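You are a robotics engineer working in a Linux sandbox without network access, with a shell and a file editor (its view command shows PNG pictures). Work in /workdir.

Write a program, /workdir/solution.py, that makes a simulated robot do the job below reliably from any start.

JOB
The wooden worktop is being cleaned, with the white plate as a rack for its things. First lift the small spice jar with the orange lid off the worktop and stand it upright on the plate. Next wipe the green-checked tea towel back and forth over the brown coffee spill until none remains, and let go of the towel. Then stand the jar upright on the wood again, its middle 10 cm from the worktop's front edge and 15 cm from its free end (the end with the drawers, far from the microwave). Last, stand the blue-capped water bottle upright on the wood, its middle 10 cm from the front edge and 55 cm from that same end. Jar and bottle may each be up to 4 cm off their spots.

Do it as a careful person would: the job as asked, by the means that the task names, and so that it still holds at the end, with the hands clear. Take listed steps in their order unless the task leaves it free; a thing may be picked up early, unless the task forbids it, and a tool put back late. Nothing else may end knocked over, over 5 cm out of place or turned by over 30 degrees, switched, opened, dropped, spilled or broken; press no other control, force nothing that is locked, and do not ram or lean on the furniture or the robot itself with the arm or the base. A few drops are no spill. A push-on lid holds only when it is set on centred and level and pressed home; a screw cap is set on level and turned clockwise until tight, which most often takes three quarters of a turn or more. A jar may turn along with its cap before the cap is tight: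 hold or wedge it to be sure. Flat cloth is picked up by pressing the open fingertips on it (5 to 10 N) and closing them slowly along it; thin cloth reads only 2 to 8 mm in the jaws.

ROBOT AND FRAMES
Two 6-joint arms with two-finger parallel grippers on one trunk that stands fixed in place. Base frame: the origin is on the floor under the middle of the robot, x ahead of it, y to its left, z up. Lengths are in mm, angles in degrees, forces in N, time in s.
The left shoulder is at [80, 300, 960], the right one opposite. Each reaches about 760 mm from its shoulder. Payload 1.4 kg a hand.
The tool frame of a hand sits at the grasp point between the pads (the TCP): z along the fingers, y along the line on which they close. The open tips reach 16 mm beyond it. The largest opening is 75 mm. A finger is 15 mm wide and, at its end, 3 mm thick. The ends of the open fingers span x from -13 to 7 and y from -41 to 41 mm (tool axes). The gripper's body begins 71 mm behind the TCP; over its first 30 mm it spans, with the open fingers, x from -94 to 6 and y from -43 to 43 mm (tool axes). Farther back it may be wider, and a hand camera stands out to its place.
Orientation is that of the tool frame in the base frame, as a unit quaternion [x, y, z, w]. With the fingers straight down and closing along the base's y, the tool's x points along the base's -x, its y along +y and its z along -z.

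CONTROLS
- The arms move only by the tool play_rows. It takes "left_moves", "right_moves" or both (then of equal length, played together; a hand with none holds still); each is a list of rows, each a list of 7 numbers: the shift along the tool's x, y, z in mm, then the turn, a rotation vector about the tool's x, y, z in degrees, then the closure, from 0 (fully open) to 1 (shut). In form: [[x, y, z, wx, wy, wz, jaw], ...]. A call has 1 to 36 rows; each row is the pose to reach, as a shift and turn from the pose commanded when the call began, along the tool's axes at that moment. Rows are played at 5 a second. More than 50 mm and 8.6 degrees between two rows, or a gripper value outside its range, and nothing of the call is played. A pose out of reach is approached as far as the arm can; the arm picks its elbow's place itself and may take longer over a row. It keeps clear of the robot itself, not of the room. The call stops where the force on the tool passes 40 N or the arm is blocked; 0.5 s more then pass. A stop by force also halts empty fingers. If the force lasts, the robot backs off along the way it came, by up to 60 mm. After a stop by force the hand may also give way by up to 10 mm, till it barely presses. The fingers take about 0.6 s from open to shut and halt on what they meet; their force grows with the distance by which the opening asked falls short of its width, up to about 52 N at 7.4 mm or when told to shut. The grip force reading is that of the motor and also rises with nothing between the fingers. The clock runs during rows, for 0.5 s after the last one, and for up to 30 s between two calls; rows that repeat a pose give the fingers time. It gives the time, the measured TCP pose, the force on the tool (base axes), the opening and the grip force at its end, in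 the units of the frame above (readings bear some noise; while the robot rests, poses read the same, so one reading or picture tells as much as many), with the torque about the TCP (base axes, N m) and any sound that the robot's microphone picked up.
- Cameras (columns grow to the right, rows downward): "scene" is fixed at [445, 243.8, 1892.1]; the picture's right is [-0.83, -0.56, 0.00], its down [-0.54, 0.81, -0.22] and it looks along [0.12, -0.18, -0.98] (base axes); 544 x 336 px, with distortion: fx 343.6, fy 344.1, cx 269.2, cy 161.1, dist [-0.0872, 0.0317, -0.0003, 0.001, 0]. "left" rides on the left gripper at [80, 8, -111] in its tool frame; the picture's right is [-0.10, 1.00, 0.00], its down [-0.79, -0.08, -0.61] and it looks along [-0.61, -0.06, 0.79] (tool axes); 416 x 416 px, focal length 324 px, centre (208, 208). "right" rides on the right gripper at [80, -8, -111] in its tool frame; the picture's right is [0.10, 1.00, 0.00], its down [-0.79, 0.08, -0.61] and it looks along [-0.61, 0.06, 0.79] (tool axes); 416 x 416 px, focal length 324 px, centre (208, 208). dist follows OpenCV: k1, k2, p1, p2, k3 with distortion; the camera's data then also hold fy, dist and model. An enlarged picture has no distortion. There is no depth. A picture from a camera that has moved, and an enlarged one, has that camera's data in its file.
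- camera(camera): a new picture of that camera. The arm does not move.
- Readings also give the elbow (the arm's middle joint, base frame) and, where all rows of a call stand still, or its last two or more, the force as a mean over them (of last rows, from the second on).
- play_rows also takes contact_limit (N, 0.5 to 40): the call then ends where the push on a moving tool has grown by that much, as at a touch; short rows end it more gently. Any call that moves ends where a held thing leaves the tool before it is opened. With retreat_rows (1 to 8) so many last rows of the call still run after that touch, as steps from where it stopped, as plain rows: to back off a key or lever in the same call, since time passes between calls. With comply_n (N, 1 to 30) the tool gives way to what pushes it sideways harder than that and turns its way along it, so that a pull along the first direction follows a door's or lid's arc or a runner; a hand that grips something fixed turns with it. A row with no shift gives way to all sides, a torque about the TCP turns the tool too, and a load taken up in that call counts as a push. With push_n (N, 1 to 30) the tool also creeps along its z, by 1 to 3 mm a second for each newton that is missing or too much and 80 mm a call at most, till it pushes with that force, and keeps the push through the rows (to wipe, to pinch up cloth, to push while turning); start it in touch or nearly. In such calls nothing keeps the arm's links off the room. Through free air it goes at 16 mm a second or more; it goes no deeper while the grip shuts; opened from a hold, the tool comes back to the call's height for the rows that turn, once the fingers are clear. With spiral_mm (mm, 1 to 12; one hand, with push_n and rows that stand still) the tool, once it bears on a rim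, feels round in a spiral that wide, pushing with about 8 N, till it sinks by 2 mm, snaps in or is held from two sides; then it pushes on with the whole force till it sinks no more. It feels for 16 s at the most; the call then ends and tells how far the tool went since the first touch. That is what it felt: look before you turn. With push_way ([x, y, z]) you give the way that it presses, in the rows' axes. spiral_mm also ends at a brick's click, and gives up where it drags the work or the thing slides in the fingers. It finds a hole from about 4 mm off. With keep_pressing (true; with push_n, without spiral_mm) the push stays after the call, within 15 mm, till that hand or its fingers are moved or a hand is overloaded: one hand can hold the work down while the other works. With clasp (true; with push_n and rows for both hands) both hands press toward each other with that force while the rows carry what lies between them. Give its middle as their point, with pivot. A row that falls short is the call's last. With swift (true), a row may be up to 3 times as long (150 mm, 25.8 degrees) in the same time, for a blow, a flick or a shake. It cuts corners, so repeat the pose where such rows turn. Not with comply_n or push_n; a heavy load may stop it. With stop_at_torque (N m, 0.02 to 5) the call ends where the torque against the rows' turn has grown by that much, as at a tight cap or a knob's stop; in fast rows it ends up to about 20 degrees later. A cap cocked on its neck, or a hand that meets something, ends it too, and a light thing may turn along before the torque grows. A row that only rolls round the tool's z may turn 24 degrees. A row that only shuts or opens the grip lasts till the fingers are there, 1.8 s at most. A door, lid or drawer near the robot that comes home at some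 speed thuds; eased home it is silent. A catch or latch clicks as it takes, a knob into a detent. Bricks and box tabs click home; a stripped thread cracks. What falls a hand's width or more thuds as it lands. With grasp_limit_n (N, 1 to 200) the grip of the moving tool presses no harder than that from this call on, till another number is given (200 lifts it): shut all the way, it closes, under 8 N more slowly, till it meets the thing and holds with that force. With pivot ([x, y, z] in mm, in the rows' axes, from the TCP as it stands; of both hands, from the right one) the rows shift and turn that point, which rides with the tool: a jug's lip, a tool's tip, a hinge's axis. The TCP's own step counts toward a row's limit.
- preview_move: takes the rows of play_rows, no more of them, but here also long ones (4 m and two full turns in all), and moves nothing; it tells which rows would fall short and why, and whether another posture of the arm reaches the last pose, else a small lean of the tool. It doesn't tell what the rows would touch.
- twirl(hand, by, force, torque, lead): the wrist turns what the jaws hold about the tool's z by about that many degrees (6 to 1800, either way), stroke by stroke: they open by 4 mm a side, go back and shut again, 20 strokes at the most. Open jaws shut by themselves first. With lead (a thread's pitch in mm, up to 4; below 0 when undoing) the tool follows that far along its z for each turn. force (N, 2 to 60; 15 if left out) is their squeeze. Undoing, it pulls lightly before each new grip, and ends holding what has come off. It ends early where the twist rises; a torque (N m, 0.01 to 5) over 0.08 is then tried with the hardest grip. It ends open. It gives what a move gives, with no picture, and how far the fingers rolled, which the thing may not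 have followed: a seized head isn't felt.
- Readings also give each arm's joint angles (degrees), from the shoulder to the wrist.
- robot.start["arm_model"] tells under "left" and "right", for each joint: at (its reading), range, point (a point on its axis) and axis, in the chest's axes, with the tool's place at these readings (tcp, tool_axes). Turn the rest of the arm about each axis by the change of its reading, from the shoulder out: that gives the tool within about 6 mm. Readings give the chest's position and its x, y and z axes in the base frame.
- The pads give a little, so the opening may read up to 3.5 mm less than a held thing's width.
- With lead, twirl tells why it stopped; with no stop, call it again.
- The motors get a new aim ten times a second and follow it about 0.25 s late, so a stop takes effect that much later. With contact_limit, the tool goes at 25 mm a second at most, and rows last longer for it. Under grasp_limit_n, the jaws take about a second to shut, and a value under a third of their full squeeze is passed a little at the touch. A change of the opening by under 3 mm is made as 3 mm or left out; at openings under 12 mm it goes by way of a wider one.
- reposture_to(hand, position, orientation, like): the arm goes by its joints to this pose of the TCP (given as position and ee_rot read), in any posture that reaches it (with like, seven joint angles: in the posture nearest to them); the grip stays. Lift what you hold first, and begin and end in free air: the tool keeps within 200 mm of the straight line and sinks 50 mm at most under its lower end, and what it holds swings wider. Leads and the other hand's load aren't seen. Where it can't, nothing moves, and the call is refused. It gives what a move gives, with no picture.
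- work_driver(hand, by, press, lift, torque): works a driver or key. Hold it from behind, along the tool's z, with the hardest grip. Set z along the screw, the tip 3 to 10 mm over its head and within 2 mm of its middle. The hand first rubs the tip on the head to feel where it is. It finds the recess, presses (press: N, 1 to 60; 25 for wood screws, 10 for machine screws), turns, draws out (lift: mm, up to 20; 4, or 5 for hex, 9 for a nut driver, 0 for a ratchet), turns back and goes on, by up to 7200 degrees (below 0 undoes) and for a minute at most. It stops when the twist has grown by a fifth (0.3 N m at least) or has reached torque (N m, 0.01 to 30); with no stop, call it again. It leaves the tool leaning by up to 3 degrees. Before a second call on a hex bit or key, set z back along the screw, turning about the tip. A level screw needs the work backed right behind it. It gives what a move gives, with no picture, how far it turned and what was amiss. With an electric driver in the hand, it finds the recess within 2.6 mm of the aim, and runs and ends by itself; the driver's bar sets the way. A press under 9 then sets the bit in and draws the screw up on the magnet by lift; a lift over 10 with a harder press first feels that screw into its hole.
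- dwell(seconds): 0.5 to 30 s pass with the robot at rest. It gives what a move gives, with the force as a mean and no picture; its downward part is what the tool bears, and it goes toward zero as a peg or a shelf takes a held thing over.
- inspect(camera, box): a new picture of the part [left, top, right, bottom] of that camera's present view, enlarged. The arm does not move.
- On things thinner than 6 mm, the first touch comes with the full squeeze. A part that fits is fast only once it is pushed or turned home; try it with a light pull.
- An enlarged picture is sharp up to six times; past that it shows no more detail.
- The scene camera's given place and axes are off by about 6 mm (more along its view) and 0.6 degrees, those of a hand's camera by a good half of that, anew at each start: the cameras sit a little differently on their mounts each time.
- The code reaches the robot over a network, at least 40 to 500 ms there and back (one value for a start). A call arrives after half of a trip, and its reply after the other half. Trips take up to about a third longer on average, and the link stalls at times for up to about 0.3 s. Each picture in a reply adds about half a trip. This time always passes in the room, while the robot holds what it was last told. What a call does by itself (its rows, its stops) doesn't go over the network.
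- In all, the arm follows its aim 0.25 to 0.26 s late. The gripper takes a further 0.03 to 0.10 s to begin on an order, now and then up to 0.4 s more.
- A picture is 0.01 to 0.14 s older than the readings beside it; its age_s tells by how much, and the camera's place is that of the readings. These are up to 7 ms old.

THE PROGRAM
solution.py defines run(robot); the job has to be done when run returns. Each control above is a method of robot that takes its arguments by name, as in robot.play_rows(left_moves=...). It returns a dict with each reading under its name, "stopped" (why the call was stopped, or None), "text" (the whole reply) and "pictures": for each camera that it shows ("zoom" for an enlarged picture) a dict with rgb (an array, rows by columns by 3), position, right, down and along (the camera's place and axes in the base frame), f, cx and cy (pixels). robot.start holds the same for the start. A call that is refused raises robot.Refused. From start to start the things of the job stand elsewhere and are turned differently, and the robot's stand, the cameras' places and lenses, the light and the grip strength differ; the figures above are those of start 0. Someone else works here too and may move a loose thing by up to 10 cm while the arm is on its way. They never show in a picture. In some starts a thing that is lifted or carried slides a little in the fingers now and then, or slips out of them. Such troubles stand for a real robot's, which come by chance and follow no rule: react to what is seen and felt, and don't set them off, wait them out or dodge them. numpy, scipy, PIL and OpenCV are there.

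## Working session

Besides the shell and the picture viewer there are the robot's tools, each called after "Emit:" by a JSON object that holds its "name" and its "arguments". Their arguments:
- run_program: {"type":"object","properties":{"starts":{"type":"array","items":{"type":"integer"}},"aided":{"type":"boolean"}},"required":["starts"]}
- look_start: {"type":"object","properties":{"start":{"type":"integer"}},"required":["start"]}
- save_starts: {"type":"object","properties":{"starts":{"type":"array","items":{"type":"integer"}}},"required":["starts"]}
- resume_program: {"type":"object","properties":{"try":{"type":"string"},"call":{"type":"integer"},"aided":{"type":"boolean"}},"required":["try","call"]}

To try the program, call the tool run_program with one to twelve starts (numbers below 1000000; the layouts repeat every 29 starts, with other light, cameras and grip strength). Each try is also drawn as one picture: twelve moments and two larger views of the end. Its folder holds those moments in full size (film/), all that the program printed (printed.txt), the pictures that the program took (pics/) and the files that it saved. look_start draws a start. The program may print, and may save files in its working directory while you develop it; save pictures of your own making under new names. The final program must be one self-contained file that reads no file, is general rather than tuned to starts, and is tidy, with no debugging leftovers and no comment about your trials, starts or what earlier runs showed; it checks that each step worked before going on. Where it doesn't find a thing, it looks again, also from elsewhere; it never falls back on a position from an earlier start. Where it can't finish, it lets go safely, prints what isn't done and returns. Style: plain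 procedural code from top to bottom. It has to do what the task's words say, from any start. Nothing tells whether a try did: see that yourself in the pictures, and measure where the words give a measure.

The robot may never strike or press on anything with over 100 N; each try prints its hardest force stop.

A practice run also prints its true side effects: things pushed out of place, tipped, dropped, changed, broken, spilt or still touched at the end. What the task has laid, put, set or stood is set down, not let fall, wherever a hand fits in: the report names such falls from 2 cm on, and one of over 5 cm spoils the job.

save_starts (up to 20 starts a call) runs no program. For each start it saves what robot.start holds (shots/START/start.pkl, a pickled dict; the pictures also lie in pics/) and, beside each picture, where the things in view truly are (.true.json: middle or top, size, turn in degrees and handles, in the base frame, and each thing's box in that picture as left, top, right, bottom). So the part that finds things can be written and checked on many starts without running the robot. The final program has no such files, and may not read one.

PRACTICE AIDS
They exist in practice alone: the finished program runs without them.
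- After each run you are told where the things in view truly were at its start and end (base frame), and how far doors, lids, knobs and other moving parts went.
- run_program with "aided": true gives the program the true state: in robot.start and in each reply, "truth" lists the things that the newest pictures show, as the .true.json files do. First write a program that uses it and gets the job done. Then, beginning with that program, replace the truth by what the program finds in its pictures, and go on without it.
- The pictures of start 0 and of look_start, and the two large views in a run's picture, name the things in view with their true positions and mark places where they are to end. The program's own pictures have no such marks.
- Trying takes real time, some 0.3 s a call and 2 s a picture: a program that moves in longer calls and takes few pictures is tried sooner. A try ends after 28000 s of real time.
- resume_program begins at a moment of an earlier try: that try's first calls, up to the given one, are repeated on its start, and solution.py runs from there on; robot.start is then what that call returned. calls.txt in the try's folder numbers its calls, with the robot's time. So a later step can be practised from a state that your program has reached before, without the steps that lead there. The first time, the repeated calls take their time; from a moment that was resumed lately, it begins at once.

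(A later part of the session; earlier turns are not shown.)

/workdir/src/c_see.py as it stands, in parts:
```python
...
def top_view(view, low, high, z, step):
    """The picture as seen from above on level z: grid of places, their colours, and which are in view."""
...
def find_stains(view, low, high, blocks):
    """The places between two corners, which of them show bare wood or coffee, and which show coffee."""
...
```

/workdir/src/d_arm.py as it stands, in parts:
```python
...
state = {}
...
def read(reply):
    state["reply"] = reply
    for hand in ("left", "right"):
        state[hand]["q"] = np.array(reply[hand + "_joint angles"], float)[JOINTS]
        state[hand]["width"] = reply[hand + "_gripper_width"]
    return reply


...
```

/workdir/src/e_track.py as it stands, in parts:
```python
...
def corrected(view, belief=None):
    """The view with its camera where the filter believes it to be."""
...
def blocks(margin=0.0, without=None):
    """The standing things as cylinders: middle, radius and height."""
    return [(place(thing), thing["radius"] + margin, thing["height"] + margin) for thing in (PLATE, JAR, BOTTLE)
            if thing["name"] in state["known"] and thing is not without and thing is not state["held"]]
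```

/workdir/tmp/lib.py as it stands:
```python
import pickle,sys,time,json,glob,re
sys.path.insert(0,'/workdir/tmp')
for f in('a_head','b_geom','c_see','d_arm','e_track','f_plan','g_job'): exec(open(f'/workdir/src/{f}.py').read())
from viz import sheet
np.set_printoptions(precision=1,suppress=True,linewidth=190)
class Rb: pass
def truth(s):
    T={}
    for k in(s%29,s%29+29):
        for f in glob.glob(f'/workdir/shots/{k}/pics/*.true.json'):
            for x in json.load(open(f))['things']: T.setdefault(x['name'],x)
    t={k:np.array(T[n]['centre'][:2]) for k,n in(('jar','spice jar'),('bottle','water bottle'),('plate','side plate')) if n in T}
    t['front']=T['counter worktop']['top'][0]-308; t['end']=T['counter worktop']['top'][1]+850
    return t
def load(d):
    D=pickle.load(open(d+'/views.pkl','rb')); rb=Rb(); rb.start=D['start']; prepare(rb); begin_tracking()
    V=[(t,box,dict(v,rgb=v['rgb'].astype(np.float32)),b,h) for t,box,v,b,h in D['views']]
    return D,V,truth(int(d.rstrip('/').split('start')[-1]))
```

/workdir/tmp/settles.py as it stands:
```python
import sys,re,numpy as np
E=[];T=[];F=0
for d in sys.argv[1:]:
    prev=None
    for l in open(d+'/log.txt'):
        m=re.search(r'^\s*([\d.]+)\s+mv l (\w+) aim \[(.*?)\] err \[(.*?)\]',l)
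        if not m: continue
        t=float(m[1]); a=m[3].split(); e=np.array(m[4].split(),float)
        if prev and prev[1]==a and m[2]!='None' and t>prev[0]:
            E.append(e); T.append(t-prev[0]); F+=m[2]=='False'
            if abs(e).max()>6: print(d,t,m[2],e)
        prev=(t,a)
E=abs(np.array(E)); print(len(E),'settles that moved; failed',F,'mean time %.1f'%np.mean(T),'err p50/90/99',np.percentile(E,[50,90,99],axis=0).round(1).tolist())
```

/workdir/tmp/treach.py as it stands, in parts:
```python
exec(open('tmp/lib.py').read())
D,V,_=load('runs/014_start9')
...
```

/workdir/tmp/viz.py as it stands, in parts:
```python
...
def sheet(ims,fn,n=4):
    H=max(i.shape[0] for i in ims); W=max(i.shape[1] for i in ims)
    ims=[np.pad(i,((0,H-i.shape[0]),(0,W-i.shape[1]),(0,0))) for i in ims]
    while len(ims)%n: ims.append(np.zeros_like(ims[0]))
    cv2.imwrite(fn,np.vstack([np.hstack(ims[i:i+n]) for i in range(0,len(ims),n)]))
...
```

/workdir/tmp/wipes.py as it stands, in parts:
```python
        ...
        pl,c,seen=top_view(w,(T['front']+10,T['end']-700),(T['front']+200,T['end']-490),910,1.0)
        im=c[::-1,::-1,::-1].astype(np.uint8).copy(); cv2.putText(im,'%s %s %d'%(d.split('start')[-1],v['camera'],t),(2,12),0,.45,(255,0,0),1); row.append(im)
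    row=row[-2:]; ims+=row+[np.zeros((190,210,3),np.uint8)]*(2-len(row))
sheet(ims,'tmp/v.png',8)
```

Emit:
{"name": "run_program", "arguments": {"starts": [26,27,28,10]}}

```text
start 26: the program ran to its end; ended at 316 s after 223 calls; force stops 0; side effects: none; picture: runs/015_start26/film.png
truly, at the start (base frame, mm): spice jar middle [598.0, 312.0, 960.0], turned 15.0 degrees; side plate middle [630.0, 160.0, 920.0], turned 0.0 degrees; tea towel middle [660.0, -234.0, 913.0], its own corners [[519.0, -336.0, 911.0], [525.0, -334.0, 913.0], [525.0, -334.0, 915.0], [521.0, -327.0, 917.0]], 26% lying open; counter worktop top [788.0, -320.0, 910.0], turned -90.0 degrees; water bottle middle [655.0, 140.0, 1023.0], turned 0.0 degrees; lid middle [598.0, 312.0, 1004.0], turned 15.0 degrees; top counter drawer middle [724.0, 178.0, 778.0], slid to 0.0 (shut 0.0, open 475.0); lid middle [655.0, 140.0, 1126.0], turned 0.0 degrees; left counter cupboard door middle [527.0, -404.0, 510.0], turned to 0.0 degrees (shut 0.0, open 94.0); second counter drawer middle [724.0, 178.0, 634.0], slid to 0.0 (shut 0.0, open 475.0)
truly, at the end (base frame, mm): spice jar middle [583.0, 377.0, 960.0], turned 22.0 degrees; side plate middle [630.0, 160.0, 920.0], turned 0.0 degrees; tea towel middle [696.0, -283.0, 917.0], its own corners [[649.0, -439.0, 911.0], [651.0, -437.0, 913.0], [649.0, -442.0, 914.0], [638.0, -437.0, 916.0]], 21% lying open; counter worktop top [788.0, -320.0, 910.0], turned -90.0 degrees; water bottle middle [577.0, -25.0, 1016.0], turned -17.0 degrees; lid middle [583.0, 377.0, 1004.0], turned 22.0 degrees; lid middle [577.0, -25.0, 1120.0], turned -17.0 degrees
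truly, parts that move: top counter drawer slides from 0 (shut) to 475 (open) mm: 0 at the start, 0 to 0 on the way, 0 at the end; left counter cupboard door turns from 0 (shut) to 94 (open) degrees: 0 at the start, 0 to 0 on the way, 0 at the end; second counter drawer slides from 0 (shut) to 475 (open) mm: 0 at the start, 0 to 0 on the way, 0 at the end; microwave door turns from 0 (shut) to 100 (open) degrees: 0 at the start, 0 to 0 on the way, 0 at the end
emul 31.0 ('jar', False) [-33.2  87.8]
jump 33.6 left jar [565.7 398.9] [607.7 314.2]
emul 122.5 towel lost
stains 128.8 1765 [547.4 -97. ] [623.4 -10. ]
stains 141.8 17 [608.4 -19. ] [612.4 -15. ]
emul 190.2 ('jar', True) [-36.3  78.4]
jump 192.8 left jar [562.1 263.7] [606.6 180.7]
jump 192.8 left bottle [619.7 219.5] [642.4 148.5]
jump 194.7 scene plate [597.  239.2] [632.9 161.2]
emul 248.9 ('bottle', True) [-37.4 -41. ]
jump 251.3 left bottle [619.1 101.9] [651.9 143. ]
jump 253.1 scene plate [595.7 122.4] [633.  163.5]
front/end [479.4 528.1] [582.5 380.3] [577.2 -20.4] [631.9 162.8]

start 27: the program ran to its end; ended at 355 s after 271 calls; force stops 0; side effects: none; picture: runs/015_start27/film.png
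truly, at the start (base frame, mm): spice jar middle [586.0, 136.0, 960.0], turned 62.0 degrees; side plate middle [751.0, 60.0, 920.0], turned 0.0 degrees; tea towel middle [660.0, -334.0, 913.0], its own corners [[519.0, -436.0, 911.0], [525.0, -434.0, 913.0], [525.0, -434.0, 915.0], [521.0, -427.0, 917.0]], 26% lying open; counter worktop top [788.0, -420.0, 910.0], turned -90.0 degrees; water bottle middle [776.0, 40.0, 1023.0], turned 0.0 degrees; lid middle [586.0, 136.0, 1004.0], turned 62.0 degrees; top counter drawer middle [724.0, 78.0, 778.0], slid to 0.0 (shut 0.0, open 475.0); left counter cupboard door middle [527.0, -504.0, 510.0], turned to 0.0 degrees (shut 0.0, open 94.0)
truly, at the end (base frame, mm): spice jar middle [589.0, 275.0, 960.0], turned 68.0 degrees; side plate middle [751.0, 60.0, 920.0], turned 0.0 degrees; tea towel middle [683.0, -390.0, 918.0], its own corners [[618.0, -536.0, 911.0], [623.0, -534.0, 913.0], [620.0, -534.0, 915.0], [610.0, -527.0, 917.0]], 20% lying open; counter worktop top [788.0, -420.0, 910.0], turned -90.0 degrees; water bottle middle [604.0, -116.0, 1016.0], turned -21.0 degrees; lid middle [589.0, 275.0, 1004.0], turned 68.0 degrees; lid middle [604.0, -115.0, 1120.0], turned -21.0 degrees
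truly, parts that move: top counter drawer slides from 0 (shut) to 475 (open) mm: 0 at the start, 0 to 0 on the way, 0 at the end; left counter cupboard door turns from 0 (shut) to 94 (open) degrees: 0 at the start, 0 to 0 on the way, 0 at the end; second counter drawer slides from 0 (shut) to 475 (open) mm: 0 at the start, 0 to 0 on the way, 0 at the end; microwave door turns from 0 (shut) to 100 (open) degrees: 0 at the start, 0 to 0 on the way, 0 at the end
emul 25.9 ('jar', False) [76.6 11.6]
jump 28.0 left jar [656.7 145.7] [571.7 137.3]
emul 107.0 towel lost
stains 113.1 3096 [ 524.2 -183. ] [ 612.2 -107. ]
stains 124.3 244 [ 550.2 -120. ] [ 611.2 -107. ]
emul 206.3 ('jar', True) [ 57.9 -63.6]
jump 209.2 left jar [753.1  16.6] [694.5  81.6]
jump 209.2 left bottle [822.3 -19.4] [777.1  42.3]
jump 210.8 scene plate [799.1  -1.6] [740.9  62.3]
jump 259.4 scene jar [577.1 279.8] [595.3 275.8]
emul 297.3 ('bottle', True) [-18.   56.6]
jump 299.6 left bottle [746.1 102.6] [757.2  43.9]
jump 301.1 scene plate [722.3 121.6] [740.3  64.9]
jump 344.1 scene bottle [ 562.2 -115.3] [ 592.3 -109.2]
front/end [475.2 428.2] [572.4 282.8] [ 588.9 -109.1] [737.7  68.5]

start 28: the program ran to its end; ended at 307 s after 231 calls; force stops 0; side effects: none; picture: runs/015_start28/film.png
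truly, at the start (base frame, mm): spice jar middle [569.0, 207.0, 960.0], turned -139.0 degrees; side plate middle [561.0, 60.0, 920.0], turned 0.0 degrees; tea towel middle [660.0, -334.0, 913.0], its own corners [[519.0, -436.0, 911.0], [525.0, -434.0, 913.0], [525.0, -434.0, 915.0], [521.0, -427.0, 917.0]], 26% lying open; counter worktop top [788.0, -420.0, 910.0], turned -90.0 degrees; water bottle middle [586.0, 40.0, 1023.0], turned 0.0 degrees; lid middle [569.0, 207.0, 1004.0], turned -139.0 degrees; lid middle [586.0, 40.0, 1126.0], turned 0.0 degrees; top counter drawer middle [724.0, 78.0, 778.0], slid to 0.0 (shut 0.0, open 475.0); left counter cupboard door middle [527.0, -504.0, 510.0], turned to 0.0 degrees (shut 0.0, open 94.0)
truly, at the end (base frame, mm): spice jar middle [583.0, 279.0, 960.0], turned -132.0 degrees; side plate middle [561.0, 60.0, 920.0], turned 0.0 degrees; tea towel middle [677.0, -381.0, 917.0], its own corners [[699.0, -545.0, 911.0], [692.0, -537.0, 913.0], [649.0, -546.0, 911.0], [639.0, -543.0, 912.0]], 23% lying open; counter worktop top [788.0, -420.0, 910.0], turned -90.0 degrees; water bottle middle [581.0, -120.0, 1016.0], turned -13.0 degrees; lid middle [583.0, 279.0, 1004.0], turned -132.0 degrees; lid middle [581.0, -120.0, 1120.0], turned -13.0 degrees
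truly, parts that move: top counter drawer slides from 0 (shut) to 475 (open) mm: 0 at the start, 0 to 0 on the way, 0 at the end; left counter cupboard door turns from 0 (shut) to 94 (open) degrees: 0 at the start, 0 to 0 on the way, 0 at the end; second counter drawer slides from 0 (shut) to 475 (open) mm: 0 at the start, 0 to 0 on the way, 0 at the end; microwave door turns from 0 (shut) to 100 (open) degrees: 0 at the start, 0 to 0 on the way, 0 at the end
emul 27.8 ('jar', False) [ 81.  -29.5]
jump 29.8 left jar [657.2 176.3] [575.3 207.7]
emul 111.5 towel lost
stains 117.6 3027 [ 546.9 -213. ] [ 627.9 -115. ]
stains 129.1 484 [ 587.9 -149. ] [ 627.9 -115. ]
emul 191.9 ('jar', True) [  6.3 -54.5]
jump 194.0 left bottle [598.  -13.8] [590.4  41.9]
jump 194.0 scene jar [541.6  29.9] [534.9  84.2]
jump 196.0 right plate [575.6   3.1] [568.7  58.6]
emul 244.6 ('bottle', True) [ 73.1 -52. ]
jump 246.8 left bottle [664.6 -10.9] [590.   39.7]
jump 248.4 right plate [640.2   8.2] [567.6  58.8]
front/end [485.9 430.2] [587.3 279.8] [ 585.9 -120.3] [567.   59.1]

start 10: the program ran to its end; ended at 360 s after 228 calls; force stops 0; side effects: none; picture: runs/015_start10/film.png
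truly, at the start (base frame, mm): spice jar middle [551.0, 191.0, 960.0], turned -138.0 degrees; side plate middle [722.0, 60.0, 920.0], turned 0.0 degrees; tea towel middle [660.0, -334.0, 913.0], its own corners [[519.0, -436.0, 911.0], [525.0, -434.0, 913.0], [525.0, -434.0, 915.0], [521.0, -427.0, 917.0]], 26% lying open; counter worktop top [788.0, -420.0, 910.0], turned -90.0 degrees; water bottle middle [747.0, 40.0, 1023.0], turned 0.0 degrees; lid middle [551.0, 191.0, 1004.0], turned -138.0 degrees; top counter drawer middle [724.0, 78.0, 778.0], slid to 0.0 (shut 0.0, open 475.0); left counter cupboard door middle [527.0, -504.0, 510.0], turned to 0.0 degrees (shut 0.0, open 94.0)
truly, at the end (base frame, mm): spice jar middle [579.0, 279.0, 960.0], turned -128.0 degrees; side plate middle [722.0, 60.0, 920.0], turned 0.0 degrees; tea towel middle [671.0, -381.0, 918.0], its own corners [[659.0, -548.0, 911.0], [653.0, -539.0, 913.0], [654.0, -544.0, 915.0], [626.0, -538.0, 916.0]], 21% lying open; counter worktop top [788.0, -420.0, 910.0], turned -90.0 degrees; water bottle middle [579.0, -117.0, 1016.0], turned -19.0 degrees; lid middle [579.0, 279.0, 1004.0], turned -128.0 degrees; lid middle [579.0, -117.0, 1120.0], turned -19.0 degrees
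truly, parts that move: top counter drawer slides from 0 (shut) to 475 (open) mm: 0 at the start, 0 to 0 on the way, 0 at the end; left counter cupboard door turns from 0 (shut) to 94 (open) degrees: 0 at the start, 0 to 0 on the way, 0 at the end; microwave door turns from 0 (shut) to 100 (open) degrees: 0 at the start, 0 to 0 on the way, 0 at the end; second counter drawer slides from 0 (shut) to 475 (open) mm: 0 at the start, 0 to 0 on the way, 0 at the end
emul 33.0 ('jar', False) [-65.2  18.7]
jump 38.3 scene jar [487.1 212.4] [552.2 194.1]
emul 137.2 towel lost
stains 143.7 2057 [ 561.3 -187. ] [ 625.3 -108. ]
stains 156.8 158 [ 605.3 -120. ] [ 623.3 -108. ]
emul 220.5 ('jar', True) [-51.7 -43.9]
jump 223.0 left bottle [699.4   0.1] [757.4  42.5]
jump 223.0 scene jar [637.8  41.2] [689.4  84.6]
jump 223.0 scene plate [674.9  18.1] [726.3  61.6]
emul 284.3 ('bottle', True) [37.  79.8]
jump 286.7 left bottle [788.1 124.7] [749.1  43.3]
jump 288.8 scene plate [763. 142.] [726.2  62.2]
front/end [481.3 434.3] [579.4 284.8] [ 582.6 -116.2] [725.1  62.8]
```

```bash
cd /workdir; awk '$1>300' runs/015_start27/log.txt | cut -c1-190 | grep -v "slide 0" | tail -62 | head -56; cat > tmp/stn.py <<'EOF'
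exec(open('tmp/lib.py').read())
ims=[]
for d in sys.argv[1:]:
    D,V,T=load(d); row=[]; spill=D['spill']; state['known']={'jar','bottle','plate'}
    low, high = np.maximum(spill.min(0) - (45, 90), (D["front"] + 12, -np.inf)), spill.max(0) + 45
    for t,box,v,b,held in V:
        if not box: continue
        state['belief']=b; w=corrected(v,b)
        pl,c,seen=top_view(w,low,high,910,1.0); _,free,st=find_stains(w,low,high,blocks(25))
        im=c[:,:,::-1].astype(np.uint8).copy()
        for m,col in((free,(255,0,0)),(st,(0,255,0))):
            im[ndimage.binary_dilation(m,iterations=3)&~ndimage.binary_dilation(m,iterations=2)]=col
        im=cv2.resize(im[::-1,::-1],(260,230)); cv2.putText(im,'%s %s %d'%(d.split('start')[-1],v['camera'],t),(2,12),0,.45,(255,0,0),1); row.append(im)
    row=row[-6:]; ims+=row+[np.zeros((230,260,3),np.uint8)]*(6-len(row))
sheet(ims,'tmp/v.png',6)
EOF
python3 tmp/stn.py runs/015_start*; python3 tmp/settles.py runs/015_start*
```

```text
 301.1 > search bottle
 301.1    look scene ['bottle', 'jar', 'plate'] [575.9 279.7] [762.1  44.9] [740.4  65.9] [4.8 6.8 7.6] 
 301.1    look left ['bottle'] [575.9 279.7] [762.1  45. ] [740.4  65.9] [4.8 6.8 7.6] [-1.2  0.7  0.5  5.4 -0.9  1.2]
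 301.1    look right ['bottle', 'jar'] [575.8 279.8] [762.7  44.8] [740.5  65.9] [4.7 6.3 7.5] [ 0.5 -0.7  0.3  3.1  0.4 -1.5]
 301.1 < search None
 301.1 > plan_grasp bottle [ 575.2 -121.8]
 301.1 < plan_grasp {'hand': 'left', 'yaw': -20.0, 'pitch': 88, 'grip_height': 124}
 303.3    mv r True aim [ 360. -170. 1150.] err [-2.4  1.1  0.6] [ 0.3 -0.2  0.5] F [-1.3, 1.4, -1.7] w 74.6 0.1  
 303.3 > pick_up bottle {'hand': 'left', 'yaw': -20.0, 'pitch': 88, 'grip_height': 124} 1
 304.7    mv l True aim [ 591.6  106.9 1094.6] err [-0.9  0.6 -5. ] [0.5 0.8 0.1] F [-4.1, 1.7, -0.5] w 74.6 0.1  
 304.7    look left ['bottle'] [575.7 279.7] [762.4  44.7] [740.4  65.9] [4.7 6.3 7.5] [-1.2  0.8  0.5  5.4 -0.9  1.2]
 307.0    mv l True aim [ 652.4   84.7 1075.1] err [-1.3  0.1 -4.1] [ 0.3  0.7 -0.1] F [-5.5, 3.1, -1.7] w 74.6 0.1  
 307.0    look left ['bottle'] [575.6 279.6] [761.8  44.6] [740.2  65.9] [4.7 6.2 7.5] [-1.2  0.8  0.5  5.4 -1.   1.3]
 309.1    mv l True aim [ 698.8   67.5 1060.1] err [-0.7  1.5 -7.3] [ 0.5  0.9 -0.1] F [-7.2, 4.5, -1.9] w 74.6 0.0  
 311.1    mv l True aim [ 698.8   67.5 1060.1] err [ 0.2 -0.7  3.9] [-0.3 -0.4  0. ] F [4.2, -2.5, 0.6] w 74.6 0.0  
 311.1    look left ['bottle'] [575.4 280.2] [762.1  45.8] [740.1  66.2] [4.6 6.1 7.5] [-1.   0.8  0.5  5.4 -0.7  1.2]
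 312.6    mv l True aim [ 699.1   68.7 1060.1] err [ 0.5 -0.8  2.8] [-0.2 -0.4  0.1] F [1.6, -2.4, 0.4] w 74.6 0.0  
 312.6    mv l True aim [ 699.1   68.7 1060.1] err [ 0.5 -0.8  2.8] [-0.2 -0.4  0.1] F [1.6, -2.4, 0.4] w 74.6 0.0  
 312.6    look left ['bottle'] [575.2 280.5] [762.1  46.5] [739.9  66.4] [4.6 6.  7.5] [-0.9  0.7  0.5  5.4 -0.7  1.1]
 315.0    mv l True aim [ 762.1   46.5 1040. ] err [ 2.1  9.3 -4.6] [0.4 0.8 0.3] F [-2.2, 2.1, 0.2] w 74.6 0.2  
 316.0    mv l True aim [ 762.1   46.5 1040. ] err [ 0.5  1.2 -0.8] [0.1 0.  1. ] F [-4.0, 2.5, 0.1] w 74.9 0.5  
 318.0    mv l None aim [ 762.1   46.5 1040. ] err [0.7 1.1 1. ] [-0.1 -0.1  1.1] F [-5.8, 2.8, 0.0] w 56.4 24.3  
 318.0 < pick_up True
 318.0 > bring bottle {'hand': 'left', 'yaw': -20.0, 'pitch': 88, 'grip_height': 124} 
 318.0 > carry bottle {'hand': 'left', 'yaw': -20.0, 'pitch': 88, 'grip_height': 124} 
 320.5    mv l True aim [ 762.1   46.5 1074. ] err [ -6.3 -15.3   8.9] [-0.8 -0.6 -0.7] F [-1.9, 0.5, -1.9] w 56.4 23.7  
 324.6    mv l True aim [ 762.1   46.5 1074. ] err [-1.2 -1.6 -0.3] [-0.2 -0.2 -0. ] F [-2.5, 1.1, -3.7] w 56.4 23.4  
 324.6    look scene ['jar', 'plate'] [575.2 280.4] [762.1  46.4] [740.   66.5] [4.6 6.  6.5] 
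 327.6    mv l True aim [ 704.9   -5.1 1074. ] err [ 0.2 -2.8  2.7] [-0.6 -0.7 -0.2] F [9.6, -4.2, -3.5] w 56.4 23.6  
 327.6    look scene ['jar', 'plate'] [575.3 280.3] [762.   46.4] [739.8  66.5] [4.6 6.  6.1] 
 330.6    mv l True aim [ 647.7  -56.6 1074. ] err [ 0.9 -2.7  1.2] [-0.6 -0.5 -0.1] F [8.2, -4.4, -2.7] w 56.4 24.3  
 330.6    look scene ['jar', 'plate'] [575.3 280.2] [761.9  46.3] [739.7  66.5] [4.6 6.  5.9] 
 334.0    mv l True aim [ 576.2 -121.  1074. ] err [-0.2 -2.   2.9] [-0.7 -0.5  0.1] F [6.6, -4.1, -3.5] w 56.4 24.0  
 334.0    look scene ['jar', 'plate'] [575.3 280.2] [761.9  46.3] [739.7  66.6] [4.6 6.  5.8] 
 334.0    mv l True aim [ 576.2 -121.  1074. ] err [-0.2 -2.   2.9] [-0.7 -0.5  0.1] F [6.6, -4.1, -3.5] w 56.4 24.0  
 334.0 < carry True
 334.0 < bring None
 334.0 > set_down
 335.9    mv l True aim [ 576.2 -121.  1062. ] err [-0.7 -1.5  6.9] [-1.  -0.8  0.1] F [3.8, -1.7, -2.6] w 56.4 23.7  
 337.5    mv l True aim [ 576.2 -121.  1050. ] err [-1.2 -1.1 15.1] [-1.4 -1.3  0.1] F [1.3, -1.3, -2.3] w 56.4 23.7  
 339.7    mv l True aim [ 576.2 -121.  1064.1] err [ -5.    0.8 -25.2] [2.6 3.7 0.1] F [-1.6, 1.4, -3.2] w 56.4 23.6  
 341.3    mv l None aim [ 576.2 -121.  1064.1] err [ -3.3   0.6 -19.8] [2.2 3.1 0.4] F [-1.0, 1.0, -1.2] w 74.9 0.1  
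 344.1    mv l True aim [ 484.4  -48.5 1099.2] err [ -1.6  -0.  -10.2] [0.7 1.2 0.2] F [4.3, -3.0, -0.1] w 74.9 0.0  
 344.1 < set_down None
 344.1 > search bottle
 344.1    look scene ['bottle', 'jar', 'plate'] [575.2 279.4] [ 592.3 -109.2] [739.2  65.7] [4.5 6.2 5.6] 
 344.1    look left ['bottle'] [575.3 281.6] [ 588.1 -109.2] [739.3  67.4] [4.4 5.6 5.6] [-1.   0.7  0.6  5.7 -0.4  0.9]
 344.1    look right ['jar'] [575.2 281.6] [ 588.1 -109.3] [739.3  67.4] [4.3 5.6 5.6] [ 0.7 -0.7  0.3  3.1  0.5 -1.4]
 344.1 < search None
 348.5    mv l True aim [ 380.2  378.4 1165.6] err [-0.6 -0.1 -2.8] [-0.4  1.   0. ] F [-3.2, -3.2, -6.1] w 74.9 0.1  
 348.5 > search jar
 348.5    look scene ['bottle', 'jar', 'plate'] [575.1 282.1] [ 589.5 -108.8] [739.2  67.7] [4.3 5.2 5.5] 
 348.5    look left ['jar', 'plate'] [573.2 282.4] [ 587.3 -108.3] [737.9  68.4] [4.2 5.1 5.4] [-1.2  0.7  0.7  5.4 -1.1  0.7]
 348.5    look right ['bottle', 'jar'] [572.9 282.2] [ 588.5 -109.7] [738.   68.2] [4.1 4.7 5.4] [ 0.9 -0.8  0.3  3.2  0.5 -1.4]
 348.5 < search None
 348.5 > search bottle
runs/015_start27 231.6 True [ 1.1 -1.2  6.6]
33 settles that moved; failed 0 mean time 1.6 err p50/90/99 [[0.9, 0.5, 1.4], [1.7, 1.5, 3.8], [2.1, 3.1, 5.9]]
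```

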